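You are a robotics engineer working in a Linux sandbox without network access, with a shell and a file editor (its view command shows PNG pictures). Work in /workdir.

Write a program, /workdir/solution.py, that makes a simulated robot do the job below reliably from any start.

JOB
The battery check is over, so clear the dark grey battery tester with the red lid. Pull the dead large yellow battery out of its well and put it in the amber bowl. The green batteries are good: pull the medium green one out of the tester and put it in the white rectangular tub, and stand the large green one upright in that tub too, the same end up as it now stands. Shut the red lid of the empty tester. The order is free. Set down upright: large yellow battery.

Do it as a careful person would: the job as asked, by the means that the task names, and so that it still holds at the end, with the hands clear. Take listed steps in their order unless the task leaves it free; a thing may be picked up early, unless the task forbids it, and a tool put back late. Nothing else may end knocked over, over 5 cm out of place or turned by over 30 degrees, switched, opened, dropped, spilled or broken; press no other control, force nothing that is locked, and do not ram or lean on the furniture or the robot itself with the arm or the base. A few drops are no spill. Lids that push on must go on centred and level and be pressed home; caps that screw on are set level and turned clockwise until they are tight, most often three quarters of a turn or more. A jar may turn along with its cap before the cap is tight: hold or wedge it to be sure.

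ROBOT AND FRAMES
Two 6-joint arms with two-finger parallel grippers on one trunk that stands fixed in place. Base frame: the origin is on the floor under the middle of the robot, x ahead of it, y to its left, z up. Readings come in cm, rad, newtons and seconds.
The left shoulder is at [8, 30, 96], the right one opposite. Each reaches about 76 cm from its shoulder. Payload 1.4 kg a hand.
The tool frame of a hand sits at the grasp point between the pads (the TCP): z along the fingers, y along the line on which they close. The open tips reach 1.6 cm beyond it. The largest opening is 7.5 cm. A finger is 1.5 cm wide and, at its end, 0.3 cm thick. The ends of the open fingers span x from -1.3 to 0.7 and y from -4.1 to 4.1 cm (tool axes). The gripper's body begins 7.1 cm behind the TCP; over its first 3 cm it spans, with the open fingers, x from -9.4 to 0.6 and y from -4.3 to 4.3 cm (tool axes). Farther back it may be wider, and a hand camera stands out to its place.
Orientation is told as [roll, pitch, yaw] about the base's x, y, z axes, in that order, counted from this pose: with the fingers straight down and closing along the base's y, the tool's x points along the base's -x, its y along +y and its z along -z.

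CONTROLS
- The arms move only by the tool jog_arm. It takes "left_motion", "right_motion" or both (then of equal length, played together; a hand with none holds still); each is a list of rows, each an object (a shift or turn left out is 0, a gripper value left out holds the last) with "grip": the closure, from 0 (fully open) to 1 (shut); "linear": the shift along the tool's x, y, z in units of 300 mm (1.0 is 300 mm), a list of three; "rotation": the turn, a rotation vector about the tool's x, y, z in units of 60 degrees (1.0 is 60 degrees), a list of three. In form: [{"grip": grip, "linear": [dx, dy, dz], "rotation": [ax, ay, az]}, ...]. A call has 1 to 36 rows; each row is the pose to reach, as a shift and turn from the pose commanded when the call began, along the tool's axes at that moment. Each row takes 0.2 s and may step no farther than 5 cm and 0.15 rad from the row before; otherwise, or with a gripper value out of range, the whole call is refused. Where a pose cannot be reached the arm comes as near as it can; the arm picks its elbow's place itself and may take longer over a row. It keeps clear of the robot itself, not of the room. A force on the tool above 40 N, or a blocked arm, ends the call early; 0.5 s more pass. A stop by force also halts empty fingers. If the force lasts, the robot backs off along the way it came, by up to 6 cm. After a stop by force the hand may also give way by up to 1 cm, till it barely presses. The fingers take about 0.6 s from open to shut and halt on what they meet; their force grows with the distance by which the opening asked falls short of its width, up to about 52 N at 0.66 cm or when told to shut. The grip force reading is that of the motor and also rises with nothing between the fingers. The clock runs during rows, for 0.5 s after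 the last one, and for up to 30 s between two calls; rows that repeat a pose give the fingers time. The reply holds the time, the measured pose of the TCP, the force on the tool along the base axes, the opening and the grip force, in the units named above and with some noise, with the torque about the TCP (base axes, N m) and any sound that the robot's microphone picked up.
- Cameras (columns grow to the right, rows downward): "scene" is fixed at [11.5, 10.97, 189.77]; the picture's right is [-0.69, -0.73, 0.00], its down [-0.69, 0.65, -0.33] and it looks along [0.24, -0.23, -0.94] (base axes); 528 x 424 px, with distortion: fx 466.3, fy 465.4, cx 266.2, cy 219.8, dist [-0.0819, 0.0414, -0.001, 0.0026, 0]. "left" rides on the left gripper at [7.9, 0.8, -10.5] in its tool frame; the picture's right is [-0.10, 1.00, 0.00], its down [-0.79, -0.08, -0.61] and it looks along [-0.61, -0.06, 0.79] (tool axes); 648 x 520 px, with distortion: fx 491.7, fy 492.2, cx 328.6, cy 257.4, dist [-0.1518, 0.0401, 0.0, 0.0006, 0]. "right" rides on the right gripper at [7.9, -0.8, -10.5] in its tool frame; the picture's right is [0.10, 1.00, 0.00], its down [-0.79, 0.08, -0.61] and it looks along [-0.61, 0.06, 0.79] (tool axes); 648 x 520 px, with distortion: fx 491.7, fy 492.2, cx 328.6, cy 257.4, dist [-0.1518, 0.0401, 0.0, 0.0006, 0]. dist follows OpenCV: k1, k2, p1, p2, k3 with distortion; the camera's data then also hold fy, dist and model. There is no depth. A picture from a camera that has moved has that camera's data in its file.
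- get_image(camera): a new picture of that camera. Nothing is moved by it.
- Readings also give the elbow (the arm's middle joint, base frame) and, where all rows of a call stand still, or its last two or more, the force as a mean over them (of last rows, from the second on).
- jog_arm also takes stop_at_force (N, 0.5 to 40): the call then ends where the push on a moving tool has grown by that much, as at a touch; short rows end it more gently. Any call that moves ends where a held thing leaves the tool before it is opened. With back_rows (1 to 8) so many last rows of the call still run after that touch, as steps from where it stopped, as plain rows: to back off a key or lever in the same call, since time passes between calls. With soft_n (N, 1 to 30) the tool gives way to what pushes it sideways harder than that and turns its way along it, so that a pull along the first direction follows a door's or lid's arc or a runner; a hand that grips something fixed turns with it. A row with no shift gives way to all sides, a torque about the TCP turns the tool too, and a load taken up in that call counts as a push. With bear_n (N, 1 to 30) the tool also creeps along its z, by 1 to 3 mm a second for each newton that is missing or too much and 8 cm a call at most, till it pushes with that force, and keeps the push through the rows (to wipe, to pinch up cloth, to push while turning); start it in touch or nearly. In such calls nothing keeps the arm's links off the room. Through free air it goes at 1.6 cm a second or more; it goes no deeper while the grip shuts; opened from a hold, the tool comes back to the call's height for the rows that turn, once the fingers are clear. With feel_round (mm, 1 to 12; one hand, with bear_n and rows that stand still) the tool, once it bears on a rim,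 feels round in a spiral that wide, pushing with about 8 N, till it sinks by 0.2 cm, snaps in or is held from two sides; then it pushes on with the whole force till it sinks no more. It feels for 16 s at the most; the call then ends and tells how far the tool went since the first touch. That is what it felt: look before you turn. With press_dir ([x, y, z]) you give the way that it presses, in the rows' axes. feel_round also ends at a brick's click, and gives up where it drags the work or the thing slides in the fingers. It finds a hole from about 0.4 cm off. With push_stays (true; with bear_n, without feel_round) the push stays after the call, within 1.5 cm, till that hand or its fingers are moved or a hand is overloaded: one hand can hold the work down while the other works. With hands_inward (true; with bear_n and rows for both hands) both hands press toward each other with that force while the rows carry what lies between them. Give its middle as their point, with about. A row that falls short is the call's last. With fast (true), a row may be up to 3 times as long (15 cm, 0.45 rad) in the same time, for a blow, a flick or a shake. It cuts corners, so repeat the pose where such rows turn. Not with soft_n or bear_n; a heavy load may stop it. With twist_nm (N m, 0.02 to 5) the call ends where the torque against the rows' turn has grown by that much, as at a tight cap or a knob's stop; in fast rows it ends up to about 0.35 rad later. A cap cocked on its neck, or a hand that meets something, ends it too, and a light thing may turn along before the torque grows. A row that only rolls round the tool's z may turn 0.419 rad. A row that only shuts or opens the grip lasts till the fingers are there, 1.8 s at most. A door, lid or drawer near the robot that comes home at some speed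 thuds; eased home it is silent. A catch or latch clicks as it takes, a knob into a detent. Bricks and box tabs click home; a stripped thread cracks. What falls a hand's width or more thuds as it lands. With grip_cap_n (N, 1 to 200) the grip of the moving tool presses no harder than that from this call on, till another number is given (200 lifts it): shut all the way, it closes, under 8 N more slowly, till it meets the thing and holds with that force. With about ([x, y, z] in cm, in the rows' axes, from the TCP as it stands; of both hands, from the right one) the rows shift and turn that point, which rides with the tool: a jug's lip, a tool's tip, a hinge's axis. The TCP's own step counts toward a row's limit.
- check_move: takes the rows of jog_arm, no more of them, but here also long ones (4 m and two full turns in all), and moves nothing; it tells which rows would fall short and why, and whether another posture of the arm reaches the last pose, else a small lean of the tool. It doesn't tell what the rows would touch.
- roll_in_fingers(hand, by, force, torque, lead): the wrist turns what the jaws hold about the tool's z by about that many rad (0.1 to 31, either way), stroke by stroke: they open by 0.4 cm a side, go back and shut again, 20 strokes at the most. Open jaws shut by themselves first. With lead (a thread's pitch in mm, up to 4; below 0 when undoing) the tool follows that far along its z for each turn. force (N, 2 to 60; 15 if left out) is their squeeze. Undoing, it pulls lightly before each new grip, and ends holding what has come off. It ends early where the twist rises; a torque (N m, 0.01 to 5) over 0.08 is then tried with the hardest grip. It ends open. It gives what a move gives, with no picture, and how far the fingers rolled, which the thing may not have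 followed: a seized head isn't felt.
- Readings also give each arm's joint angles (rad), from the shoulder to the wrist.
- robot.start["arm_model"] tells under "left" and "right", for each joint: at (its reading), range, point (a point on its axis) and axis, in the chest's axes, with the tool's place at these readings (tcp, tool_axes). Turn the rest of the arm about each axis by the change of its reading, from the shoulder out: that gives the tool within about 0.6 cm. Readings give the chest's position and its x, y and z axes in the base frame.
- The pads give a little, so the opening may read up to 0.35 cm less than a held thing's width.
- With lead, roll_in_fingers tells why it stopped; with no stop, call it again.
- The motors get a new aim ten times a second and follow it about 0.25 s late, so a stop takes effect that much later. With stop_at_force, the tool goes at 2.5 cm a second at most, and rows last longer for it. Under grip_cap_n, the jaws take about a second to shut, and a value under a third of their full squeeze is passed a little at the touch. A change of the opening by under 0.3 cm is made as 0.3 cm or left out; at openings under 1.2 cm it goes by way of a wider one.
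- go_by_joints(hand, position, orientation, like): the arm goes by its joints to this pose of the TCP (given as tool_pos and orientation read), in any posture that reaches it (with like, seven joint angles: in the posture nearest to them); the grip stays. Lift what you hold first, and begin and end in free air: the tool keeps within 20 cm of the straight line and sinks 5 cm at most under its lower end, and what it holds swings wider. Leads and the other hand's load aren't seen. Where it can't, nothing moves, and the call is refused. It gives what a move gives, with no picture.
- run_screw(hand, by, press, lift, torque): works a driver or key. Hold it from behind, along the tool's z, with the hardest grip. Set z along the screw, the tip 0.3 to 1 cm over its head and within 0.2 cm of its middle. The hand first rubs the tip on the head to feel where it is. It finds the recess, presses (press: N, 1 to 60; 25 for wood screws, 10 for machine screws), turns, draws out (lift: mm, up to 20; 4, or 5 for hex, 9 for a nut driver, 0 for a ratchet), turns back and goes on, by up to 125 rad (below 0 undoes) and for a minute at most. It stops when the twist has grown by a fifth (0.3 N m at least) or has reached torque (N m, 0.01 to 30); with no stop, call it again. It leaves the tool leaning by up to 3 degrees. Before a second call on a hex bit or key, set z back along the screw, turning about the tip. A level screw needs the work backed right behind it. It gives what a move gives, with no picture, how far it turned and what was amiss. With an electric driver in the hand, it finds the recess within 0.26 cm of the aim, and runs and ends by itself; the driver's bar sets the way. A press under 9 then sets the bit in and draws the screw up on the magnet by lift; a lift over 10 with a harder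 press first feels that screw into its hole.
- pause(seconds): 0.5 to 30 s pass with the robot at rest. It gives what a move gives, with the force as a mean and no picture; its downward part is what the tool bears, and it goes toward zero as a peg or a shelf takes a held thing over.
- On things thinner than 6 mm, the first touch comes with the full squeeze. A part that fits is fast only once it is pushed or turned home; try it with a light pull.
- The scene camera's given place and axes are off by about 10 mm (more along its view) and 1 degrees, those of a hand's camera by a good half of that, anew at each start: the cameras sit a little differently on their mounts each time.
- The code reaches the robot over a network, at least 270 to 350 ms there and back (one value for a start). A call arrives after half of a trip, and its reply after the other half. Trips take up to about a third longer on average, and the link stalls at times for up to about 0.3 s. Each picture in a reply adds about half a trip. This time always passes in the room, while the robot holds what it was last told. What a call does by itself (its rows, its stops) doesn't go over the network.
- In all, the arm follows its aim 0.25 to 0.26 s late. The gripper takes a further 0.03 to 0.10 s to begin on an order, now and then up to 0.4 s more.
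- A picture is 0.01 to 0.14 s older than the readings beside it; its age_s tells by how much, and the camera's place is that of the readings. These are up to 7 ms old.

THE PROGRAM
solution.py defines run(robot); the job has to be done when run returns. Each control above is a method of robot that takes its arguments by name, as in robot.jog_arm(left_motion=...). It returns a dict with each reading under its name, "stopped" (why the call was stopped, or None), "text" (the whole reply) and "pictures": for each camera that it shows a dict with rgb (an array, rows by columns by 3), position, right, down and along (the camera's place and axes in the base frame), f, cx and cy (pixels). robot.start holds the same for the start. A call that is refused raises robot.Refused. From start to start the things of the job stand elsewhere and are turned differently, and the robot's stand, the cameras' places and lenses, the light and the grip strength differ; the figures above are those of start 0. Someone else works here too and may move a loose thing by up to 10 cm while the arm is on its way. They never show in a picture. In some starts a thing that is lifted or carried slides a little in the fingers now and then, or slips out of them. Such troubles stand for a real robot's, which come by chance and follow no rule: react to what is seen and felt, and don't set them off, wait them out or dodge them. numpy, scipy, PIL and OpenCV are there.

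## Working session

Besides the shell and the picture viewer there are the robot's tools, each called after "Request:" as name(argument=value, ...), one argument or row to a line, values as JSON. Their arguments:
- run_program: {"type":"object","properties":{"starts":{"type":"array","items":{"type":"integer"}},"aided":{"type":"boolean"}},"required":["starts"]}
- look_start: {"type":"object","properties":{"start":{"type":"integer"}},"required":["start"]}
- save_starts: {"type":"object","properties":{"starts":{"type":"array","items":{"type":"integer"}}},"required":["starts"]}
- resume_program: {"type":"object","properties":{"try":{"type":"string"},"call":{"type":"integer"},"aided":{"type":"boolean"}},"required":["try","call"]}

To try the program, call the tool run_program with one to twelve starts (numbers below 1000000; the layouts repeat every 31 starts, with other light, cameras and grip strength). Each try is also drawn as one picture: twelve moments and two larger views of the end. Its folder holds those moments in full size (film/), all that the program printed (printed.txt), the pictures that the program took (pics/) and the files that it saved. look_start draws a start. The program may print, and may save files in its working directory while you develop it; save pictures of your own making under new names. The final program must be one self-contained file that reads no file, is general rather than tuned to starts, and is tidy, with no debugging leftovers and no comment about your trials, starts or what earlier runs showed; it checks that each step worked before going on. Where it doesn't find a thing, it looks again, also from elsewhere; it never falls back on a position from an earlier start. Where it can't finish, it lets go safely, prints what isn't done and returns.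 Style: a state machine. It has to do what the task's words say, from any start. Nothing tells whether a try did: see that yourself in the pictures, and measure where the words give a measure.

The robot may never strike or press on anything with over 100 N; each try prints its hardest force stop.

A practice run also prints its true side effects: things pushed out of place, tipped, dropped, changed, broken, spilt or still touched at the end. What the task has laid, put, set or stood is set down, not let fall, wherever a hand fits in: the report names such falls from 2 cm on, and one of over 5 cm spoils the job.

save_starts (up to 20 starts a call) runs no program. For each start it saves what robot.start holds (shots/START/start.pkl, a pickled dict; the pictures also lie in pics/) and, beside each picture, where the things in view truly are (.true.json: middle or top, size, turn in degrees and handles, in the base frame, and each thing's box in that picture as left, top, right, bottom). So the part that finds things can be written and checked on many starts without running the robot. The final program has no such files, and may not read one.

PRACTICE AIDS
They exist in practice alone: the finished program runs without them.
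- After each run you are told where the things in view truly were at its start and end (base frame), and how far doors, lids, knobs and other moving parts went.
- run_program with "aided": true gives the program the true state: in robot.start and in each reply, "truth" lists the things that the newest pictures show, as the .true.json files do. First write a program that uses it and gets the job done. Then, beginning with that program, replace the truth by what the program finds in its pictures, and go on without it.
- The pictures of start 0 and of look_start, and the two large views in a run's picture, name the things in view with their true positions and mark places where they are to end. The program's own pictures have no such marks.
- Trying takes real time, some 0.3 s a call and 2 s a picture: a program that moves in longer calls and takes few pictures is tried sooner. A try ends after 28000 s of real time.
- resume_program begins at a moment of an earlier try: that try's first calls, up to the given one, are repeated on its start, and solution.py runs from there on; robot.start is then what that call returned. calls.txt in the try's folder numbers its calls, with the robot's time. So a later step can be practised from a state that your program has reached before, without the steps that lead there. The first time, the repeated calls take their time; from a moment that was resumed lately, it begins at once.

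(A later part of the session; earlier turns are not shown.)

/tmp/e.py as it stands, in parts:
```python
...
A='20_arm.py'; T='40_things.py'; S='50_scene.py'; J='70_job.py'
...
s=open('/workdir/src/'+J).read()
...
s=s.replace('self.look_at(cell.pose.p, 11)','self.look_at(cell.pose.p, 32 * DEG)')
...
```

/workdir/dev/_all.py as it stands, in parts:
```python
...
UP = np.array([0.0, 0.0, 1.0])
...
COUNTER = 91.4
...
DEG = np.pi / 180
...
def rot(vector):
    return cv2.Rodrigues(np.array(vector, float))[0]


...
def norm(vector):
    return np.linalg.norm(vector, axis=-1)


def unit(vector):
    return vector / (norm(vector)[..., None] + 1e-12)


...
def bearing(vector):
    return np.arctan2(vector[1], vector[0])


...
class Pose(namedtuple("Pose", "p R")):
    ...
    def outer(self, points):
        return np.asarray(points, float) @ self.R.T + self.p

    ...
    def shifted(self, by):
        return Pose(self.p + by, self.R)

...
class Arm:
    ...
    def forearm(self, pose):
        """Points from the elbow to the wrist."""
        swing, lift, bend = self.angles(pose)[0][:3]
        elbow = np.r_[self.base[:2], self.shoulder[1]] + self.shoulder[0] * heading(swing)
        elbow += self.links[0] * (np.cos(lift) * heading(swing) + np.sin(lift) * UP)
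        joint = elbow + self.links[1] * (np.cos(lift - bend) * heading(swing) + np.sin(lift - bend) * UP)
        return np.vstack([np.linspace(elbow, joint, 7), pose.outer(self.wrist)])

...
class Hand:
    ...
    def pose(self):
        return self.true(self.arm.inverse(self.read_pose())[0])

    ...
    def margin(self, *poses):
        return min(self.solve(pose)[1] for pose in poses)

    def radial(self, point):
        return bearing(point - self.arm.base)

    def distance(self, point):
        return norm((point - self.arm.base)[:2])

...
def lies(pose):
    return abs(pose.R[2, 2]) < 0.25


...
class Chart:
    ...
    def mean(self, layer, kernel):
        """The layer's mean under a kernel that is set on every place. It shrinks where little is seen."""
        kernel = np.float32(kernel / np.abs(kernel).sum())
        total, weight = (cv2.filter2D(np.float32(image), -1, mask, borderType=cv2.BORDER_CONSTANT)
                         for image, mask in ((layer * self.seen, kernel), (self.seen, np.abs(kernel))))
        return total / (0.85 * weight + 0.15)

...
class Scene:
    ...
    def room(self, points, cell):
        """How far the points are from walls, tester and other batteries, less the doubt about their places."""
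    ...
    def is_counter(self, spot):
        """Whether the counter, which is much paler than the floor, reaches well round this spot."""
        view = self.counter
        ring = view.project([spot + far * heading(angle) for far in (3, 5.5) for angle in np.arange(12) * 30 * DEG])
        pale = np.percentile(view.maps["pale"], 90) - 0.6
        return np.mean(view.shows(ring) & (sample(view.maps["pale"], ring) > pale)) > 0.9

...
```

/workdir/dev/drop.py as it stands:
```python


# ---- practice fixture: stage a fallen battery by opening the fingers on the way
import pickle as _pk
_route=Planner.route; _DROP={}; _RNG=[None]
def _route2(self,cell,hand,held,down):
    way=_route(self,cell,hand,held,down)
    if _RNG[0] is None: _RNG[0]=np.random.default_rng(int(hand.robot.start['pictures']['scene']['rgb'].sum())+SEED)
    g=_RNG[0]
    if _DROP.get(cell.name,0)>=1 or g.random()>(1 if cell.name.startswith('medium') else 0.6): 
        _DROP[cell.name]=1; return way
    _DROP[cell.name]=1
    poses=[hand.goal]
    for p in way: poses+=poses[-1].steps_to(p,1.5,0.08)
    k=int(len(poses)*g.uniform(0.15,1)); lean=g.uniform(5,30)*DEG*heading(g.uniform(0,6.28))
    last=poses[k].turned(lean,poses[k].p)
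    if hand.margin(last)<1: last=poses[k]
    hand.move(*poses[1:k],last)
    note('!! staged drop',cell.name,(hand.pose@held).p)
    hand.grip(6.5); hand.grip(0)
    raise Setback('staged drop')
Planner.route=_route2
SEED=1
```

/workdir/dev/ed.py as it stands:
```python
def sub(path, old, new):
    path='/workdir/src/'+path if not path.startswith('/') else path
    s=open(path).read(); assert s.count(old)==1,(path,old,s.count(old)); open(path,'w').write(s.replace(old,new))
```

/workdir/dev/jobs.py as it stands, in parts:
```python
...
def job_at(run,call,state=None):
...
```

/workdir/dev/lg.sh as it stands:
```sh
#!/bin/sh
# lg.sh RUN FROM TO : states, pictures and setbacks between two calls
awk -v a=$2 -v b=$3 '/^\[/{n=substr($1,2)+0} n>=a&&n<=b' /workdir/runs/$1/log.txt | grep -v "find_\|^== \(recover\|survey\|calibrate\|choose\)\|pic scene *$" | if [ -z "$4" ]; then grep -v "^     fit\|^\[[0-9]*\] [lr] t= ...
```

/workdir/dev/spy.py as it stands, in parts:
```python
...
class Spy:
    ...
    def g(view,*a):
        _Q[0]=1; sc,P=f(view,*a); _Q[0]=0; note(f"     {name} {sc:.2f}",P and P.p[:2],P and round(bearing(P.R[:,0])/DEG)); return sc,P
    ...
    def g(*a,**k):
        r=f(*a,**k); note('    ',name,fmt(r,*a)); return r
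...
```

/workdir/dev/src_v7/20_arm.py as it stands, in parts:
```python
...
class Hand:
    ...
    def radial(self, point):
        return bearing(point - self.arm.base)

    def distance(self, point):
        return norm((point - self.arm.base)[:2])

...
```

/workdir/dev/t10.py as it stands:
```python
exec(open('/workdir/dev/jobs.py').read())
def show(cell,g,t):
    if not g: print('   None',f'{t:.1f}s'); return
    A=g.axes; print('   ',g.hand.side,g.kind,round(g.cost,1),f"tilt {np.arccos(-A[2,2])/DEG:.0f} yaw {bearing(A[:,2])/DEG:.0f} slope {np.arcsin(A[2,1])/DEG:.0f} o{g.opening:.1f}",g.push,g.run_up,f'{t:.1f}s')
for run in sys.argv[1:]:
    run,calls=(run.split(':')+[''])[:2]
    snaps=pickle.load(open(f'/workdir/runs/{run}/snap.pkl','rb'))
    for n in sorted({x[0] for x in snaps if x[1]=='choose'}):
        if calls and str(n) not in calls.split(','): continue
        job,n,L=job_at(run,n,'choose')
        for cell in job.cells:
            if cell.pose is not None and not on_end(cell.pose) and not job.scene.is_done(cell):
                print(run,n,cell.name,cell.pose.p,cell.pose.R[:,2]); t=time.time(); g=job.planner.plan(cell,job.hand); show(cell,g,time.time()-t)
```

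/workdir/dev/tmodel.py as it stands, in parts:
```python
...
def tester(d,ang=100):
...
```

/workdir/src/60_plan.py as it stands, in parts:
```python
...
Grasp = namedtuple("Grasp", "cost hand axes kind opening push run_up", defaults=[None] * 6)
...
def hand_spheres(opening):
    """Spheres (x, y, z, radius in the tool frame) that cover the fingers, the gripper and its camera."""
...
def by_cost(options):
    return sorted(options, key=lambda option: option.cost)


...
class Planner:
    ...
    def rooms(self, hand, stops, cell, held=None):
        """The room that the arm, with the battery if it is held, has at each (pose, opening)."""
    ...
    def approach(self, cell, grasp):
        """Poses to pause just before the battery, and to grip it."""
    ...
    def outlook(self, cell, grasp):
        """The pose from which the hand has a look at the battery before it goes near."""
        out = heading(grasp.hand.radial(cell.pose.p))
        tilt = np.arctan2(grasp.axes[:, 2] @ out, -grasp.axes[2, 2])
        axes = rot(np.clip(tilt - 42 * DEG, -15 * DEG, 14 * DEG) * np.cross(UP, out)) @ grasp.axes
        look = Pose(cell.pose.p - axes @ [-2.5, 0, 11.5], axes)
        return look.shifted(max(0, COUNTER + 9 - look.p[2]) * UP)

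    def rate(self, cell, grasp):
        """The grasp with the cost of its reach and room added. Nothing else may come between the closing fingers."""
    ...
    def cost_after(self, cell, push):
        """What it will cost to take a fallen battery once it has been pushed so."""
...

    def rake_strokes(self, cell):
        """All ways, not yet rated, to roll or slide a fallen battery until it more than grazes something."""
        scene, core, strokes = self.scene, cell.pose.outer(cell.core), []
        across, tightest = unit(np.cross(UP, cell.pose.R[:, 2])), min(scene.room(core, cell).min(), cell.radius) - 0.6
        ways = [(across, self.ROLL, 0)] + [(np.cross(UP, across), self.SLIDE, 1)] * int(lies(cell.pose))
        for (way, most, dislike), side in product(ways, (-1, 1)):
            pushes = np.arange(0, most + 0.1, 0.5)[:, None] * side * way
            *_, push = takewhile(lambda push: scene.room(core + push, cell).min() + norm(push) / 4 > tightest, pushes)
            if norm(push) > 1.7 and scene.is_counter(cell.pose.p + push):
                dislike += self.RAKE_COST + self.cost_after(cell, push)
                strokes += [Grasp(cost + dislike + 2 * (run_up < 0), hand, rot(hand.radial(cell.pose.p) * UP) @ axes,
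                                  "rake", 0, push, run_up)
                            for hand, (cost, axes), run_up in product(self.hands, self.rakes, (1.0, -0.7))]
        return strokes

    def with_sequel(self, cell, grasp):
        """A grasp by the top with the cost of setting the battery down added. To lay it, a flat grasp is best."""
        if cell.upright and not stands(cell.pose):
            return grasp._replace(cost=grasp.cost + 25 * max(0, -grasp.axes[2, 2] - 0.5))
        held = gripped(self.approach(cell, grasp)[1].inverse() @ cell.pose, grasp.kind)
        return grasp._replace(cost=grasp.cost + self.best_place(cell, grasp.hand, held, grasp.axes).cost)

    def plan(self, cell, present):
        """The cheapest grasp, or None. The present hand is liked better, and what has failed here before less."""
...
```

```bash
cd /workdir; ls runs | tail -5; diff -rq src dev/src_v7; dev/lg.sh 072_start94 0 20 all | grep -v "^     fit" | cut -c1-190 | head -30; echo; dev/lg.sh 070_start98 0 50 | grep -v "^\[[0-9]*\] pic \(left\|right\) *$\|end_ev\|patches" | cut -c1-190 | head -20
```

```text
068_start128
069_start128
070_start98
071_start95
072_start94
Files src/10_geometry.py and dev/src_v7/10_geometry.py differ
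Files src/40_things.py and dev/src_v7/40_things.py differ
Files src/50_scene.py and dev/src_v7/50_scene.py differ
Files src/60_plan.py and dev/src_v7/60_plan.py differ
Files src/70_job.py and dev/src_v7/70_job.py differ
resumed (0.0, '066_start94', 292, 'choose', None) choose
     plan ('medium green', ('left', 'rake', 9.5))
== aim medium green rake o0.0 ru-0.7 push [-7.51  2.75  0.  ] left t 165 tilt 60 yaw -24 slope 49 skew 32 at [63.16  4.04 92.68] up [ 0.94 -0.34  0.08]
[1] l t=656 n=19 read=[ 57.95  11.04 106.  ] F=[2.1 0.1 2.5] w=7.51 gf=0.1  
[2] l t=658 n=5 read=[ 60.62   9.81 100.4 ] F=[-5.5  2.7 -0.2] w=7.51 gf=0.0  
[3] pic left bowl[66.9, 36.1, 93.6] large[30.9, 14.0, 3.0] large[66.6, 36.3, 95.0] lid[70.1, 15.3, 101.3]a100.0 medium[66.8, 4.6, 92.7]t90 tester[65.8, 15.2, 95.0] tub[58.6, -10.3, 93.4]
     end_evidence 0.45
[4] l t=661 n=5 read=[67.53  4.4  97.3 ] F=[-5.   2.9  0. ] w=0.0 gf=38.7  
== rake medium green 
[5] l t=662 n=3 read=[68.39  3.97 96.18] F=[-13.1   6.9  -0.6] w=0.0 gf=38.8  
[6] l t=664 n=1 read=[68.34  3.96 96.15] F=[ 4.4 -1.2  1.9] w=0.0 gf=38.8  
[7] l t=665 n=1 read=[68.3   4.27 95.61] F=[ 4.9 -1.8  1.5] w=0.0 gf=38.3  
[8] l t=666 n=1 read=[68.27  4.26 95.59] F=[-0.2  0.2 -0.9] w=0.0 gf=39.3  
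[9] l t=667 n=1 read=[68.29  4.19 95.62] F=[-3.6  1.7 -1.2] w=0.0 gf=38.7  
[10] l t=670 n=11 read=[68.43  4.15 93.32] F=[0.5 0.  1.4] w=0.0 gf=38.6  
[11] l t=676 n=27 read=[61.08  6.79 92.95] F=[ 5.6 -2.1 -0.2] w=0.0 gf=38.9  
[12] l t=679 n=7 read=[59.5   7.48 98.19] F=[ 1.5 -0.9 -2.4] w=0.0 gf=39.1  
[13] l t=681 n=6 read=[ 56.89   8.72 106.39] F=[ 2.9 -0.6 -0.8] w=7.48 gf=0.1  
[14] l t=687 n=26 read=[ 30.77  43.29 108.94] F=[2.1 1.3 1.9] w=7.48 gf=0.1  
[15] pic scene medium[73.3, 2.4, 92.7]t90
== search medium green 
     patches [([68.66,  2.32])]
[17] l t=695 n=20 read=[ 53.49  24.14 107.42] F=[-9.7 -0.4 -6.6] w=7.48 gf=0.0  
[18] pic left 
     end_evidence -0.11
     plan ('medium green', None)
!! SETBACK choose no hand can take the medium green
[19] l t=705 n=20 read=[ 30.82  43.14 108.96] F=[-1.5 -1.4 -2.5] w=7.48 gf=0.1  
== search medium green 

resumed (0.0, '066_start98', 256, 'choose', None) choose
     plan ('medium green', ('left', 'rake', 9.2))
== aim medium green rake o0.0 ru1.0 push [-3.8   7.04  0.  ] left t -163 tilt 65 yaw -32 slope -52 skew 35 at [61.08 -4.64 92.72] up [ 0.47 -0.88  0.01]
[4] pic left bowl[54.7, 30.0, 93.6] large[55.9, 28.6, 95.0] large[60.7, -18.8, 94.8] lid[70.6, 6.0, 101.3]a100.0 medium[62.0, -5.3, 92.7]t90 tester[66.4, 5.8, 95.0] tub[56.9, -17.3, 93.4]
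== rake medium green 
[14] pic scene medium[58.5, 1.0, 92.6]t90
== search medium green 
     plan ('medium green', ('right', 'ends', 2.6))
== aim medium green ends o7.5 ruNone push None right t -22 tilt 45 yaw 32 slope 0 skew 84 at [57.66  1.95 92.78] up [ 0.45 -0.89  0.04]
== reach medium green 
== close medium green 
== lift medium green 
[40] pic right medium[58.2, 0.8, 95.3]t90
== carry medium green 
     route [([56.38,  0.45, 99.81]), ([55.26, -7.22, 99.97]), ([ 54.15, -14.9 , 100.04]), ([ 54.15, -14.9 , 100.04])]
[43] pic right medium[55.2, -15.0, 99.7]t89
== lower medium green place [ 55.06 -14.61  91.8 ] axis [ 0.28 -0.96 -0.  ] c1.6 True held [-0.34 -0.02  1.84] [ 0.02 -1.   -0.01]
```

```bash
cd /workdir && python3 - <<'E'
import sys; sys.path.insert(0,'/workdir/dev')
from ed import sub
old=open('/workdir/src/60_plan.py').read()
a=old.index('    def rake_strokes'); b=old.index('    def with_sequel')
sub('60_plan.py',old[a:b],'''    def rake_strokes(self, cell):
        """All ways, not yet rated, to roll or slide a fallen battery until it more than grazes something.

        The fingertips come down behind it, or, with a run-up below zero, on its back.
        """
        scene, core, strokes = self.scene, cell.pose.outer(cell.core), []
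        across, tightest = unit(np.cross(UP, cell.pose.R[:, 2])), min(scene.room(core, cell).min(), cell.radius) - 0.6
        ways = [(across, self.ROLL, {1.0: 0, -0.7: 2})]
        ways += [(np.cross(UP, across), self.SLIDE, {1.0: 1, -0.7: 3, -3.3: 5})] if lies(cell.pose) else []
        for (way, most, run_ups), side in product(ways, (-1, 1)):
            pushes = np.arange(0, most + 0.1, 0.5)[:, None] * side * way
            *_, push = takewhile(lambda push: scene.room(core + push, cell).min() + norm(push) / 4 > tightest, pushes)
            if norm(push) > 1.7 and scene.is_counter(cell.pose.p + push):
                sequel = self.RAKE_COST + self.cost_after(cell, push)
                strokes += [Grasp(cost + dislike + sequel, hand, rot(hand.radial(cell.pose.p) * UP) @ axes,
                                  "rake", 0, push, run_up)
                            for hand, (cost, axes), (run_up, dislike) in product(self.hands, self.rakes, run_ups.items())]
        return strokes

''')
E
awk 'length>120 {print FILENAME": "FNR}' src/*; cat > dev/t13.py <<'E'
exec(open('/workdir/dev/t10.py').read().split('for run in')[0])
J0=job_at('066_start94',292,'choose')[0]
job,n,L=job_at('072_start94',18,'choose'); job.scene.counter=J0.scene.counter; cell=job.cells[2]
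print(cell.pose.p,cell.pose.R[:,2],job.hands[0].distance(cell.pose.p)); t=time.time(); show(cell,job.planner.plan(cell,job.hand),time.time()-t)
E
python3 dev/t13.py
```

```text
src/60_plan.py: 203
[69.76  1.76 92.77] [ 0.97 -0.23  0.07] 69.7432277176036
   None 0.9s
```

```bash
cd /workdir && cat >> dev/t13.py <<'E'
P=job.planner; S=P.rake_strokes(cell); h=job.hands[0]; print(h.shift,h.offsets, job.scene.tester.pose.p)
for push in {tuple(s.push) for s in S}:
  for ru in (1.0,-0.7,-3.3):
    G=[s for s in S if tuple(s.push)==push and s.run_up==ru and s.hand is h]
    if not G: continue
    x=max(G,key=lambda g:h.margin(P.approach(cell,g)[1])); A=x.axes; b,gr=P.approach(cell,x)
    print(np.array(push),ru,round(min(g.cost for g in G),1),f"tilt {np.arccos(-A[2,2])/DEG:.0f} slope {np.arcsin(A[2,1])/DEG:.0f}",[round(h.margin(p),1) for p in (gr,b,P.outlook(cell,x),gr.shifted(x.push))],P.rate(cell,x).cost, gr.p,h.distance(gr.p))
E
python3 dev/t13.py
```

```text
[69.76  1.76 92.77] [ 0.97 -0.23  0.07] 69.7432277176036
   None 0.9s
[-5.77 -0.63 -0.4 ] [-0.    0.    0.   -0.05  0.04 -0.02] [65.63 14.81 91.4 ]
[-7.78  1.87  0.  ] 1.0 18.9 tilt 67 slope -65 [np.float64(-1.6), np.float64(-2.1), np.float64(1.0), np.float64(6.2)] inf [71.69  1.   93.17] 71.82330145762099
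[-7.78  1.87  0.  ] -0.7 20.9 tilt 67 slope -65 [np.float64(0.1), np.float64(-0.5), np.float64(1.0), np.float64(7.8)] inf [70.04  1.39 93.17] 70.15145425734555
[-7.78  1.87  0.  ] -3.3 22.9 tilt 67 slope -65 [np.float64(2.6), np.float64(2.0), np.float64(1.0), np.float64(9.2)] 49.38336964442911 [67.51  2.   93.17] 67.5972278151558
[ 7.78 -1.87 -0.  ] 1.0 26.8 tilt 67 slope -65 [np.float64(5.2), np.float64(4.6), np.float64(1.0), np.float64(-2.6)] inf [64.89  2.63 93.17] 64.94860678621623
[ 7.78 -1.87 -0.  ] -0.7 28.8 tilt 67 slope -65 [np.float64(3.6), np.float64(3.0), np.float64(1.0), np.float64(-4.2)] inf [66.54  2.23 93.17] 66.61577606935455
[ 7.78 -1.87 -0.  ] -3.3 30.8 tilt 67 slope -65 [np.float64(1.0), np.float64(0.5), np.float64(1.0), np.float64(-6.8)] inf [69.07  1.63 93.17] 69.16865581640837
[-1.05 -4.38  0.  ] 1.0 21.2 tilt 67 slope -65 [np.float64(2.2), np.float64(1.6), np.float64(1.0), np.float64(1.4)] 48.22157998948303 [68.82  4.02 93.17] 67.99229189629291
[-1.05 -4.38  0.  ] -0.7 23.2 tilt 67 slope -65 [np.float64(1.9), np.float64(1.4), np.float64(1.0), np.float64(1.0)] 49.1899302521402 [68.42  2.37 93.17] 68.27783937560639
[ 1.05  4.38 -0.  ] 1.0 22.1 tilt 67 slope -65 [np.float64(1.4), np.float64(0.8), np.float64(1.0), np.float64(2.2)] 49.11596508430027 [67.76 -0.39 93.17] 68.84593087780958
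[ 1.05  4.38 -0.  ] -0.7 24.1 tilt 67 slope -65 [np.float64(1.7), np.float64(1.2), np.float64(1.0), np.float64(2.4)] 56.50483949487432 [68.16  1.26 93.17] 68.49229596050735
```

```bash
cd /workdir && cat >> dev/t13.py <<'E'
for x in by_cost([P.rate(cell,s) for s in S])[:6]:
    A=x.axes; b,gr=P.approach(cell,x)
    print(x.hand.side,x.push,x.run_up,round(x.cost,1),f"tilt {np.arccos(-A[2,2])/DEG:.0f} slope {np.arcsin(A[2,1])/DEG:.0f}",[round(float(h.margin(p)),1) for p in (gr,b)],P.rooms(x.hand,[(P.outlook(cell,x),0),(b,0),(gr,0),(gr.shifted(x.push/2),0),(gr.shifted(x.push),0)],cell))
    sp=hand_spheres(0); pts=np.vstack([gr.outer(sp[:,:3]),h.arm.forearm(gr)]); r=np.r_[sp[:,3],[3.5]*8]; rr=job.scene.room(pts,cell)-r; i=rr.argmin(); print('     worst',i,pts[i],rr[i],'floor',(pts[:,2]-COUNTER-r)[8:].min())
E
python3 dev/t13.py | tail -12
```

```text
left [-1.05 -4.38  0.  ] 1.0 48.2 tilt 67 slope -65 [2.2, 1.6] [ 3.01 -0.29 -1.9  -1.29 -0.95]
     worst 7 [60.12 12.11 95.09] -1.8950040476859928 floor 0.9135832103796616
left [ 1.05  4.38 -0.  ] 1.0 49.1 tilt 67 slope -65 [1.4, 0.8] [ 3.01  0.41 -0.93 -1.28 -1.88]
     worst 7 [59.06  7.7  95.09] -0.9264099286418404 floor 0.9135832103796616
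left [-1.05 -4.38  0.  ] -0.7 49.2 tilt 67 slope -65 [1.9, 1.4] [ 3.01  0.55 -1.44 -1.17 -1.81]
     worst 7 [59.73 10.46 95.09] -1.4368132307895605 floor 0.9135832103796616
left [-7.78  1.87  0.  ] -3.3 49.4 tilt 67 slope -65 [2.6, 2.0] [ 3.01  0.97 -1.21 -0.14 -1.85]
     worst 7 [58.82 10.09 95.09] -1.206984846933034 floor 0.9135832103796616
left [-7.78  1.87  0.  ] -3.3 52.0 tilt 65 slope -65 [1.8, 1.3] [ 4.06 -1.42 -3.5  -2.1  -0.56]
     worst 7 [62.03 13.12 94.2 ] -3.5004015148763044 floor 0.8561845290080953
left [ 1.05  4.38 -0.  ] -0.7 54.2 tilt 65 slope 65 [1.4, 0.8] [ 1.15 -1.   -3.12 -1.05 -2.1 ]
     worst 15 [56.68 -1.15 94.2 ] -3.1242841064775573 floor 0.6749229716007704
```

```bash
cd /workdir && python3 - <<'E'
import sys; sys.path.insert(0,'/workdir/dev')
from ed import sub
old=open('/workdir/src/60_plan.py').read()
a=old.index('    def rake_strokes'); b=old.index('    def with_sequel')
sub('60_plan.py',old[a:b],'''    def rake_strokes(self, cell):
        """All ways, not yet rated, to roll or slide a fallen battery until it more than grazes something.

        The fingertips come down behind it or, with a run-up below zero, on its flank.
        """
        scene, core, strokes = self.scene, cell.pose.outer(cell.core), []
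        across, tightest = unit(np.cross(UP, cell.pose.R[:, 2])), min(scene.room(core, cell).min(), cell.radius) - 0.6
        ways = [(across, self.ROLL, 0)] + [(np.cross(UP, across), self.SLIDE, 1)] * int(lies(cell.pose))
        for (way, most, dislike), side in product(ways, (-1, 1)):
            pushes = np.arange(0, most + 0.1, 0.5)[:, None] * side * way
            *_, push = takewhile(lambda push: scene.room(core + push, cell).min() + norm(push) / 4 > tightest, pushes)
            if norm(push) > 1.7 and scene.is_counter(cell.pose.p + push):
                dislike += self.RAKE_COST + self.cost_after(cell, push)
                strokes += [Grasp(cost + dislike + 2 * (run_up < 0), hand, rot(hand.radial(cell.pose.p) * UP) @ axes,
                                  "rake", 0, push, run_up)
                            for hand, (cost, axes), run_up in product(self.hands, self.rakes, (1.0, -0.7))]
        return strokes

''')
sub('20_arm.py','return bearing(point - self.arm.base)','return bearing(point - self.shift - self.arm.base)')
sub('20_arm.py','return norm((point - self.arm.base)[:2])','return norm((point - self.shift - self.arm.base)[:2])')
E
awk 'length>120 {print FILENAME": "FNR}' src/*; python3 - <<'E'
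exec(open('/workdir/dev/jobs.py').read())
S=[]
for d in sorted(glob.glob('/workdir/runs/05[3-6]*')+glob.glob('/workdir/runs/066*')):
    try: job,n,L=job_at(os.path.basename(d),60)
    except Exception as e: continue
    S+=[h.shift for h in job.hands if h.calibrated]
S=np.array(S); print(len(S),S.mean(0),S.std(0),S.min(0),S.max(0))
E
sed -i 's/^SEED=.*/SEED=2/' dev/drop.py; ./mk.sh dev/drop.py
```

```text
56 [-0.82 -0.12 -0.16] [1.87 1.42 0.12] [-6.05 -3.02 -0.4 ] [3.1  2.95 0.16]
2224 solution.py
```

Request:
run_program(
  starts=[186,189,192,195,198,201,204,207],
  aided=true,
)

```text
start 186: the program ran to its end; ended at 336 s after 197 calls; force stops 0; side effects: none; picture: runs/073_start186/film.png
truly, at the start (base frame, cm): large battery middle [52.0, -6.6, 95.6], turned -90.0 degrees; amber bowl middle [51.6, 9.9, 93.6], turned -72.0 degrees; medium battery middle [52.0, -10.8, 96.2], turned -90.0 degrees; battery tub middle [44.2, -32.2, 93.4], turned -9.0 degrees; large battery middle [39.8, -19.0, 94.4], turned 147.0 degrees; battery tester lid middle [55.4, -10.0, 101.3], turned to 100.0 degrees (shut 0.0, open 100.0); led candle middle [59.1, 27.4, 99.4], turned 10.0 degrees; led candle middle [60.6, -37.7, 99.3], turned 60.0 degrees; banana stand middle [65.1, 45.7, 106.5], turned -90.0 degrees; headlamp switch middle [46.7, -79.0, 98.2], slid to -0.0 (shut 0.0, open 0.2); headlamp head middle [46.0, -78.9, 95.0], turned to 0.0 degrees (shut 0.0, open 60.0); bunch of bananas middle [62.8, -62.6, 107.7], turned -90.0 degrees; headlamp middle [50.4, -79.4, 95.8], turned -96.0 degrees
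truly, at the end (base frame, cm): large battery middle [50.7, 8.2, 95.0], turned -57.0 degrees; amber bowl middle [51.6, 9.9, 93.6], turned -72.0 degrees; medium battery middle [43.1, -30.2, 93.1], turned -90.0 degrees; battery tub middle [44.2, -32.1, 93.4], turned -9.0 degrees; large battery middle [51.0, -31.7, 94.8], turned 153.0 degrees; battery tester lid middle [52.4, -10.2, 99.2], turned to -0.0 degrees (shut 0.0, open 100.0); led candle middle [60.6, -37.7, 99.3], turned 60.0 degrees; led candle middle [59.1, 27.4, 99.4], turned 10.0 degrees; bunch of bananas middle [62.8, -62.6, 107.7], turned -90.0 degrees; battery tester middle [50.9, -10.2, 95.0], turned -89.0 degrees; headlamp switch middle [46.7, -79.0, 98.2], slid to -0.0 (shut 0.0, open 0.2); headlamp head middle [46.0, -78.9, 95.0], turned to 0.0 degrees (shut 0.0, open 60.0); banana stand middle [65.2, -60.8, 106.5], turned -90.0 degrees
truly, parts that move: battery tester lid turns from 0 (shut) to 100 (open) degrees: 100 at the start, -0 to 100 on the way, -0 at the end; headlamp switch slides from 0 (shut) to 2 (open) mm: -0 at the start, -0 to -0 on the way, -0 at the end; headlamp head turns from 0 (shut) to 60 (open) degrees: 0 at the start, 0 to 0 on the way, 0 at the end; two-way radio talk key slides from 0 (shut) to 2 (open) mm: -0 at the start, -0 to -0 on the way, -0 at the end; two-way radio clear key slides from 0 (shut) to 1 (open) mm: -0 at the start, -0 to -0 on the way, -0 at the end; two-way radio zero key slides from 0 (shut) to 1 (open) mm: -0 at the start, -0 to -0 on the way, -0 at the end; two-way radio enter key slides from 0 (shut) to 1 (open) mm: -0 at the start, -0 to -0 on the way, -0 at the end; two-way radio weather key slides from 0 (shut) to 2 (open) mm: -0 at the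 start, -0 to -0 on the way, -0 at the end
carry: staged drop
The job is done.

start 189: the program ran to its end; ended at 588 s after 330 calls; force stops 0; side effects: d cell3 was dropped, not set down; large battery was let fall 8 cm into its place; picture: runs/073_start189/film.png
truly, at the start (base frame, cm): large battery middle [67.0, 18.4, 95.6], turned -90.0 degrees; amber bowl middle [60.0, 37.0, 93.6], turned 85.0 degrees; medium battery middle [67.0, 14.2, 96.2], turned -90.0 degrees; battery tub middle [60.8, -12.8, 93.4], turned -81.0 degrees; large battery middle [54.0, 11.7, 94.4], turned -51.0 degrees; battery tester lid middle [70.4, 15.0, 101.3], turned to 100.0 degrees (shut 0.0, open 100.0); battery tester middle [66.2, 15.0, 95.0], turned -90.0 degrees; led candle middle [75.6, -12.7, 99.3], turned 60.0 degrees; led candle middle [74.1, 52.4, 99.4], turned 10.0 degrees; bunch of bananas middle [77.8, -37.6, 107.7], turned -90.0 degrees; banana stand middle [80.2, -35.8, 106.5], turned -90.0 degrees
truly, at the end (base frame, cm): large battery middle [61.6, 37.1, 95.0], turned -17.0 degrees; amber bowl middle [60.0, 37.0, 93.6], turned 85.0 degrees; medium battery middle [61.3, -15.8, 93.1], turned -8.0 degrees; battery tub middle [60.8, -12.8, 93.4], turned -81.0 degrees; large battery middle [60.7, -8.1, 94.8], turned 36.0 degrees; battery tester lid middle [67.5, 15.3, 99.2], turned to -0.0 degrees (shut 0.0, open 100.0); headlamp switch middle [61.7, -54.0, 98.2], slid to -0.0 (shut 0.0, open 0.2); headlamp head middle [61.0, -53.9, 95.0], turned to 0.0 degrees (shut 0.0, open 60.0); tail cap middle [60.5, -70.7, 107.2], turned -160.0 degrees; short flashlight switch middle [59.9, -68.9, 95.8], slid to -0.0 (shut 0.0, open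 0.2); headlamp middle [65.4, -54.4, 95.8], turned -96.0 degrees; short flashlight middle [60.5, -70.7, 98.8], turned -160.0 degrees
truly, parts that move: battery tester lid turns from 0 (shut) to 100 (open) degrees: 100 at the start, -0 to 100 on the way, -0 at the end; headlamp switch slides from 0 (shut) to 2 (open) mm: -0 at the start, -0 to -0 on the way, -0 at the end; headlamp head turns from 0 (shut) to 60 (open) degrees: 0 at the start, 0 to 0 on the way, 0 at the end; two-way radio talk key slides from 0 (shut) to 2 (open) mm: -0 at the start, -0 to -0 on the way, -0 at the end; two-way radio power knob turns from 0 (shut) to 240 (open) degrees: 0 at the start, 0 to 0 on the way, 0 at the end; two-way radio two key slides from 0 (shut) to 1 (open) mm: -0 at the start, -0 to -0 on the way, -0 at the end; two-way radio five key slides from 0 (shut) to 1 (open) mm: -0 at the start, -0 to -0 on the way, -0 at the end; two-way radio eight key slides from 0 (shut) to 1 (open) mm: -0 at the start, -0 to -0 on the way, -0 at the end
carry: staged drop
carry: staged drop
carry: staged drop
The job is done.

start 192: the program ran to its end; ended at 438 s after 229 calls; force stops 0; side effects: none; picture: runs/073_start192/film.png
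truly, at the start (base frame, cm): large battery middle [67.0, 18.4, 95.6], turned -90.0 degrees; amber bowl middle [55.7, 35.9, 93.6], turned 161.0 degrees; medium battery middle [67.0, 14.2, 96.2], turned -90.0 degrees; battery tub middle [55.5, -17.0, 93.4], turned -39.0 degrees; large battery middle [48.6, 14.5, 94.4], turned 44.0 degrees; battery tester lid middle [70.4, 15.0, 101.3], turned to 100.0 degrees (shut 0.0, open 100.0); headlamp head middle [61.0, -53.9, 95.0], turned to 0.0 degrees (shut 0.0, open 60.0); headlamp switch middle [61.7, -54.0, 98.2], slid to -0.0 (shut 0.0, open 0.2); headlamp middle [65.4, -54.4, 95.8], turned -96.0 degrees; battery tester middle [66.2, 15.0, 95.0], turned -90.0 degrees; led candle middle [75.6, -12.7, 99.3], turned 60.0 degrees; headlamp band middle [69.0, -60.7, 93.1], its own corners [[63.3, -58.0, 91.5], [64.1, -50.4, 91.5], [64.1, -50.4, 94.7], [63.3, -58.0, 94.7]], 18% lying open; bunch of bananas middle [77.8, -37.6, 107.7], turned -90.0 degrees; banana stand middle [80.2, -35.8, 106.5], turned -90.0 degrees; led candle middle [74.4, -53.5, 100.6], turned 110.0 degrees
truly, at the end (base frame, cm): large battery middle [57.2, 35.2, 95.0], turned -72.0 degrees; amber bowl middle [55.7, 35.9, 93.6], turned 161.0 degrees; medium battery middle [52.8, -12.4, 93.1], turned -63.0 degrees; battery tub middle [56.5, -17.3, 93.4], turned -39.0 degrees; large battery middle [60.3, -17.9, 94.8], turned 10.0 degrees; battery tester lid middle [67.3, 15.2, 99.2], turned to -0.0 degrees (shut 0.0, open 100.0); headlamp switch middle [61.7, -54.0, 98.2], slid to -0.0 (shut 0.0, open 0.2); headlamp head middle [61.0, -53.9, 95.0], turned to 0.0 degrees (shut 0.0, open 60.0); tail cap middle [60.5, -70.7, 107.2], turned -160.0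 degrees; short flashlight switch middle [59.9, -68.9, 95.8], slid to -0.0 (shut 0.0, open 0.2); headlamp middle [65.4, -54.4, 95.8], turned -96.0 degrees
truly, parts that move: battery tester lid turns from 0 (shut) to 100 (open) degrees: 100 at the start, -0 to 100 on the way, -0 at the end; headlamp head turns from 0 (shut) to 60 (open) degrees: 0 at the start, 0 to 0 on the way, 0 at the end; headlamp switch slides from 0 (shut) to 2 (open) mm: -0 at the start, -0 to -0 on the way, -0 at the end; two-way radio talk key slides from 0 (shut) to 2 (open) mm: -0 at the start, -0 to -0 on the way, -0 at the end; two-way radio weather key slides from 0 (shut) to 2 (open) mm: -0 at the start, -0 to -0 on the way, -0 at the end; two-way radio one key slides from 0 (shut) to 1 (open) mm: -0 at the start, -0 to -0 on the way, -0 at the end; two-way radio four key slides from 0 (shut) to 1 (open) mm: -0 at the start, -0 to -0 on the way, -0 at the end; two-way radio seven key slides from 0 (shut) to 1 (open) mm: -0 at the start, -0 to -0 on the way, -0 at the end
carry: staged drop
reach: the medium green battery has moved
The job is done.

start 195: the program ran to its end; ended at 314 s after 166 calls; force stops 0; side effects: none; picture: runs/073_start195/film.png
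truly, at the start (base frame, cm): large battery middle [57.0, 8.4, 95.6], turned -90.0 degrees; amber bowl middle [44.1, 32.8, 93.6], turned 179.0 degrees; medium battery middle [57.0, 4.2, 96.2], turned -90.0 degrees; battery tub middle [47.3, -16.2, 93.4], turned 117.0 degrees; large battery middle [41.4, 9.5, 94.4], turned -101.0 degrees; battery tester lid middle [60.4, 5.0, 101.3], turned to 100.0 degrees (shut 0.0, open 100.0); led candle middle [65.6, -22.7, 99.3], turned 60.0 degrees; led candle middle [64.1, 42.4, 99.4], turned 10.0 degrees; battery tester middle [56.2, 5.0, 95.0], turned -90.0 degrees; headlamp middle [55.4, -64.4, 95.8], turned -96.0 degrees; banana stand middle [70.2, -45.8, 106.5], turned -90.0 degrees
truly, at the end (base frame, cm): large battery middle [45.5, 31.7, 95.0], turned -73.0 degrees; amber bowl middle [44.1, 32.8, 93.6], turned 179.0 degrees; medium battery middle [45.8, -12.8, 94.3], turned -106.0 degrees; battery tub middle [47.3, -16.2, 93.4], turned 117.0 degrees; large battery middle [49.6, -18.8, 94.8], turned -134.0 degrees; battery tester lid middle [57.5, 5.2, 99.2], turned to -0.0 degrees (shut 0.0, open 100.0); headlamp switch middle [51.7, -64.0, 98.2], slid to -0.0 (shut 0.0, open 0.2); headlamp head middle [51.0, -63.9, 95.0], turned to 0.0 degrees (shut 0.0, open 60.0); led candle middle [64.1, 42.4, 99.4], turned 10.0 degrees; headlamp middle [55.4, -64.4, 95.8], turned -96.0 degrees; bunch of bananas middle [67.8, -47.6, 107.7], turned -90.0 degrees; led candle middle [64.4, -63.5, 100.6], turned 110.0 degrees; bunch of bananas middle [67.6, 61.3, 108.7], turned -90.0 degrees; headlamp band middle [59.0, -70.7, 93.1], its own corners [[53.3, -68.0, 91.5], [54.1, -60.4, 91.5], [54.1, -60.4, 94.7], [53.3, -68.0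, 94.7]], 18% lying open
truly, parts that move: battery tester lid turns from 0 (shut) to 100 (open) degrees: 100 at the start, -0 to 100 on the way, -0 at the end; two-way radio weather key slides from 0 (shut) to 2 (open) mm: -0 at the start, -0 to -0 on the way, -0 at the end; two-way radio one key slides from 0 (shut) to 1 (open) mm: -0 at the start, -0 to -0 on the way, -0 at the end; two-way radio four key slides from 0 (shut) to 1 (open) mm: -0 at the start, -0 to -0 on the way, -0 at the end; two-way radio seven key slides from 0 (shut) to 1 (open) mm: -0 at the start, -0 to -0 on the way, -0 at the end; two-way radio two key slides from 0 (shut) to 1 (open) mm: -0 at the start, -0 to -0 on the way, -0 at the end; two-way radio five key slides from 0 (shut) to 1 (open) mm: -0 at the start, -0 to -0 on the way, -0 at the end; two-way radio eight key slides from 0 (shut) to 1 (open) mm: -0 at the start, -0 to -0 on the way, -0 at the end
carry: staged drop
The job is done.

start 198: the program ran to its end; ended at 426 s after 219 calls; force stops 0; side effects: none; picture: runs/073_start198/film.png
truly, at the start (base frame, cm): large battery middle [67.0, 18.4, 95.6], turned -90.0 degrees; amber bowl middle [59.8, 36.2, 93.6], turned 165.0 degrees; medium battery middle [67.0, 14.2, 96.2], turned -90.0 degrees; battery tub middle [59.9, -11.5, 93.4], turned 116.0 degrees; large battery middle [53.4, 16.3, 94.4], turned 9.0 degrees; battery tester lid middle [70.4, 15.0, 101.3], turned to 100.0 degrees (shut 0.0, open 100.0); battery tester middle [66.2, 15.0, 95.0], turned -90.0 degrees; headlamp head middle [61.0, -53.9, 95.0], turned to 0.0 degrees (shut 0.0, open 60.0); headlamp middle [65.4, -54.4, 95.8], turned -96.0 degrees; led candle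 middle [75.6, -12.7, 99.3], turned 60.0 degrees; led candle middle [74.1, 52.4, 99.4], turned 10.0 degrees; headlamp band middle [69.0, -60.7, 93.1], its own corners [[63.3, -58.0, 91.5], [64.1, -50.4, 91.5], [64.1, -50.4, 94.7], [63.3, -58.0, 94.7]], 18% lying open; bunch of bananas middle [77.8, -37.6, 107.7], turned -90.0 degrees; banana stand middle [80.2, -35.8, 106.5], turned -90.0 degrees
truly, at the end (base frame, cm): large battery middle [60.2, 34.9, 95.0], turned -73.0 degrees; amber bowl middle [59.8, 36.2, 93.6], turned 165.0 degrees; medium battery middle [59.4, -7.8, 93.1], turned 119.0 degrees; battery tub middle [60.4, -12.4, 93.4], turned 112.0 degrees; large battery middle [62.6, -14.1, 94.8], turned -21.0 degrees; battery tester lid middle [67.3, 15.1, 99.2], turned to -0.0 degrees (shut 0.0, open 100.0); headlamp switch middle [61.7, -54.0, 98.2], slid to -0.0 (shut 0.0, open 0.2); headlamp head middle [61.0, -53.9, 95.0], turned to 0.0 degrees (shut 0.0, open 60.0); headlamp middle [65.4, -54.4, 95.8], turned -96.0 degrees; tail cap middle [60.5, -70.7, 107.2], turned -160.0 degrees; short flashlight switch middle [59.9, -68.9, 95.8], slid to -0.0 (shut 0.0, open 0.2)
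truly, parts that move: battery tester lid turns from 0 (shut) to 100 (open) degrees: 100 at the start, -0 to 100 on the way, -0 at the end; headlamp head turns from 0 (shut) to 60 (open) degrees: 0 at the start, 0 to 0 on the way, 0 at the end; two-way radio weather key slides from 0 (shut) to 2 (open) mm: -0 at the start, -0 to -0 on the way, -0 at the end; two-way radio one key slides from 0 (shut) to 1 (open) mm: -0 at the start, -0 to -0 on the way, -0 at the end; two-way radio four key slides from 0 (shut) to 1 (open) mm: -0 at the start, -0 to -0 on the way, -0 at the end; two-way radio two key slides from 0 (shut) to 1 (open) mm: -0 at the start, -0 to -0 on the way, -0 at the end; two-way radio seven key slides from 0 (shut) to 1 (open) mm: -0 at the start, -0 to -0 on the way, -0 at the end; two-way radio five key slides from 0 (shut) to 1 (open) mm: -0 at the start, -0 to -0 on the way, -0 at the end
carry: staged drop
reach: the medium green battery has moved
The job is done.

start 201: the program ran to its end; ended at 548 s after 288 calls; force stops 0; side effects: large battery was let fall 5 cm into its place; picture: runs/073_start201/film.png
truly, at the start (base frame, cm): large battery middle [67.0, 18.4, 95.6], turned -90.0 degrees; amber bowl middle [65.4, 34.7, 93.6], turned 4.0 degrees; medium battery middle [67.0, 14.2, 96.2], turned -90.0 degrees; battery tub middle [57.5, -13.4, 93.4], turned 123.0 degrees; large battery middle [50.3, 2.4, 94.4], turned 145.0 degrees; battery tester lid middle [70.4, 15.0, 101.3], turned to 100.0 degrees (shut 0.0, open 100.0); battery tester middle [66.2, 15.0, 95.0], turned -90.0 degrees; headlamp middle [65.4, -54.4, 95.8], turned -96.0 degrees; led candle middle [75.6, -12.7, 99.3], turned 60.0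 degrees; led candle middle [74.1, 52.4, 99.4], turned 10.0 degrees; headlamp band middle [69.0, -60.7, 93.1], its own corners [[63.3, -58.0, 91.5], [64.1, -50.4, 91.5], [64.1, -50.4, 94.7], [63.3, -58.0, 94.7]], 18% lying open; bunch of bananas middle [77.8, -37.6, 107.7], turned -90.0 degrees; banana stand middle [80.2, -35.8, 106.5], turned -90.0 degrees; led candle middle [74.4, -53.5, 100.6], turned 110.0 degrees
truly, at the end (base frame, cm): large battery middle [66.4, 34.0, 95.0], turned -74.0 degrees; amber bowl middle [65.4, 34.7, 93.6], turned 3.0 degrees; medium battery middle [59.7, -15.9, 94.3], turned -105.0 degrees; battery tub middle [57.5, -13.4, 93.4], turned 122.0 degrees; large battery middle [55.2, -10.1, 94.8], turned 146.0 degrees; battery tester lid middle [67.4, 15.1, 99.2], turned to -0.0 degrees (shut 0.0, open 100.0); headlamp switch middle [61.7, -54.0, 98.2], slid to -0.0 (shut 0.0, open 0.2); headlamp head middle [61.0, -53.9, 95.0], turned to 0.0 degrees (shut 0.0, open 60.0); tail cap middle [60.5, -70.7, 107.2], turned -160.0 degrees; headlamp middle [65.4, -54.4, 95.8], turned -96.0 degrees
truly, parts that move: battery tester lid turns from 0 (shut) to 100 (open) degrees: 100 at the start, -0 to 100 on the way, -0 at the end; headlamp switch slides from 0 (shut) to 2 (open) mm: -0 at the start, -0 to -0 on the way, -0 at the end; headlamp head turns from 0 (shut) to 60 (open) degrees: 0 at the start, 0 to 0 on the way, 0 at the end; short flashlight switch slides from 0 (shut) to 2 (open) mm: -0 at the start, -0 to -0 on the way, -0 at the end; two-way radio seven key slides from 0 (shut) to 1 (open) mm: -0 at the start, -0 to -0 on the way, -0 at the end; two-way radio four key slides from 0 (shut) to 1 (open) mm: -0 at the start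, -0 to -0 on the way, -0 at the end; two-way radio one key slides from 0 (shut) to 1 (open) mm: -0 at the start, -0 to -0 on the way, -0 at the end; two-way radio weather key slides from 0 (shut) to 2 (open) mm: -0 at the start, -0 to -0 on the way, -0 at the end
carry: staged drop
lift: the large green battery has slid in the fingers
carry: the left arm stopped: stopped in row 11 (left hand): the held thing left the tool; the commanded pose is now the measured one
carry: staged drop
The job is done.

start 204: the program ran to its end; ended at 491 s after 260 calls; force stops 0; side effects: none; picture: runs/073_start204/film.png
truly, at the start (base frame, cm): large battery middle [57.0, 8.4, 95.6], turned -90.0 degrees; amber bowl middle [57.1, 23.2, 93.6], turned -3.0 degrees; medium battery middle [57.0, 4.2, 96.2], turned -90.0 degrees; battery tub middle [42.8, -17.9, 93.4], turned -86.0 degrees; large battery middle [45.4, 2.7, 94.4], turned -80.0 degrees; battery tester lid middle [60.4, 5.0, 101.3], turned to 100.0 degrees (shut 0.0, open 100.0); headlamp head middle [51.0, -63.9, 95.0], turned to 0.0 degrees (shut 0.0, open 60.0); headlamp switch middle [51.7, -64.0, 98.2], slid to -0.0 (shut 0.0, open 0.2); battery tester middle [56.2, 5.0, 95.0], turned -90.0 degrees; headlamp middle [55.4, -64.4, 95.8], turned -96.0 degrees; led candle middle [65.6, -22.7, 99.3], turned 60.0 degrees; bunch of bananas middle [67.8, -47.6, 107.7], turned -90.0 degrees; banana stand middle [70.2, -45.8, 106.5], turned -90.0 degrees
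truly, at the end (base frame, cm): large battery middle [57.0, 22.0, 95.0], turned -85.0 degrees; amber bowl middle [57.1, 23.2, 93.6], turned -3.0 degrees; medium battery middle [43.6, -20.4, 93.1], turned 104.0 degrees; battery tub middle [42.3, -19.1, 93.4], turned -82.0 degrees; large battery middle [43.5, -13.6, 94.8], turned 124.0 degrees; battery tester lid middle [57.8, 5.5, 99.2], turned to -0.0 degrees (shut 0.0, open 100.0); headlamp switch middle [51.7, -64.0, 98.2], slid to -0.0 (shut 0.0, open 0.2); headlamp head middle [51.0, -63.9, 95.0], turned to 0.0 degrees (shut 0.0, open 60.0); led candle middle [64.1, 42.4, 99.4], turned 10.0 degrees; headlamp middle [55.4, -64.4, 95.8], turned -96.0 degrees; bunch of bananas middle [67.8, -47.6, 107.7], turned -90.0 degrees; led candle middle [64.4, -63.5, 100.6], turned 110.0 degrees; led candle middle [65.6, -22.7, 99.3], turned 60.0 degrees; headlamp band middle [59.0, -70.7, 93.1], its own corners [[53.3, -68.0, 91.5], [54.1, -60.4, 91.5], [54.1, -60.4, 94.7], [53.3, -68.0, 94.7]], 18% lying open; banana stand middle [70.2, -45.8, 106.5], turned -90.0 degrees
truly, parts that move: battery tester lid turns from 0 (shut) to 100 (open) degrees: 100 at the start, -0 to 100 on the way, -0 at the end; headlamp head turns from 0 (shut) to 60 (open) degrees: 0 at the start, 0 to 0 on the way, 0 at the end; headlamp switch slides from 0 (shut) to 2 (open) mm: -0 at the start, -0 to -0 on the way, -0 at the end; tap lever turns from 0 (shut) to 35 (open) degrees: 0 at the start, 0 to 0 on the way, 0 at the end
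carry: staged drop
carry: staged drop
reach: something is in the way of the fingers
The job is done.

start 207: the program ran to its end; ended at 593 s after 328 calls; force stops 1, the hardest at 40 N; side effects: none; picture: runs/073_start207/film.png
truly, at the start (base frame, cm): large battery middle [52.0, 13.4, 95.6], turned -90.0 degrees; amber bowl middle [46.3, 32.0, 93.6], turned -93.0 degrees; medium battery middle [52.0, 9.2, 96.2], turned -90.0 degrees; battery tub middle [39.7, -24.9, 93.4], turned -14.0 degrees; large battery middle [46.1, -6.0, 94.4], turned -60.0 degrees; battery tester lid middle [55.4, 10.0, 101.3], turned to 100.0 degrees (shut 0.0, open 100.0); headlamp head middle [46.0, -58.9, 95.0], turned to 0.0 degrees (shut 0.0, open 60.0); battery tester middle [51.2, 10.0, 95.0], turned -90.0 degrees; headlamp middle [50.4, -59.4, 95.8], turned -96.0 degrees; led candle middle [59.1, 47.4, 99.4], turned 10.0 degrees; headlamp band middle [54.0, -65.7, 93.1], its own corners [[48.3, -63.0, 91.5], [49.1, -55.4, 91.5], [49.1, -55.4, 94.7], [48.3, -63.0, 94.7]], 18% lying open; bunch of bananas middle [62.8, -42.6, 107.7], turned -90.0 degrees; banana stand middle [65.2, -40.8, 106.5], turned -90.0 degrees
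truly, at the end (base frame, cm): large battery middle [47.2, 30.4, 95.0], turned -126.0 degrees; amber bowl middle [46.3, 32.0, 93.6], turned -93.0 degrees; medium battery middle [44.7, -24.3, 93.1], turned -95.0 degrees; battery tub middle [39.7, -24.9, 93.4], turned -14.0 degrees; large battery middle [37.6, -22.3, 94.8], turned -83.0 degrees; battery tester lid middle [52.4, 10.3, 99.2], turned to -0.0 degrees (shut 0.0, open 100.0); headlamp switch middle [46.7, -59.0, 98.2], slid to -0.0 (shut 0.0, open 0.2); headlamp head middle [46.0, -58.9, 95.0], turned to 0.0 degrees (shut 0.0, open 60.0); headlamp middle [50.4, -59.4, 95.8], turned -96.0 degrees; led candle middle [59.1, 47.4, 99.4], turned 10.0 degrees; bunch of bananas middle [62.8, -42.6, 107.7], turned -90.0 degrees; led candle middle [59.4, -58.5, 100.6], turned 110.0 degrees; headlamp band middle [54.0, -65.7, 93.1], its own corners [[48.3, -63.0, 91.5], [49.1, -55.4, 91.5], [49.1, -55.4, 94.7], [48.3, -63.0, 94.7]], 18% lying open; short flashlight middle [45.5, -75.7, 98.8], turned -160.0 degrees; banana stand middle [65.2, -40.8, 106.5], turned -90.0 degrees; led candle middle [60.6, -17.7, 99.3], turned 60.0 degrees
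truly, parts that move: battery tester lid turns from 0 (shut) to 100 (open) degrees: 100 at the start, -0 to 100 on the way, -0 at the end; headlamp head turns from 0 (shut) to 60 (open) degrees: 0 at the start, 0 to 0 on the way, 0 at the end; two-way radio weather key slides from 0 (shut) to 2 (open) mm: -0 at the start, -0 to -0 on the way, -0 at the end; two-way radio talk key slides from 0 (shut) to 2 (open) mm: -0 at the start, -0 to -0 on the way, -0 at the end; two-way radio power knob turns from 0 (shut) to 240 (open) degrees: 0 at the start, 0 to 0 on the way, 0 at the end; two-way radio two key slides from 0 (shut) to 1 (open) mm: -0 at the start, -0 to -0 on the way, -0 at the end; two-way radio three key slides from 0 (shut) to 1 (open) mm: -0 at the start, -0 to -0 on the way, -0 at the end; two-way radio one key slides from 0 (shut) to 1 (open) mm: -0 at the start, -0 to -0 on the way, -0 at the end
carry: staged drop
reach: the large yellow battery has moved
carry: staged drop
The job is done.
```

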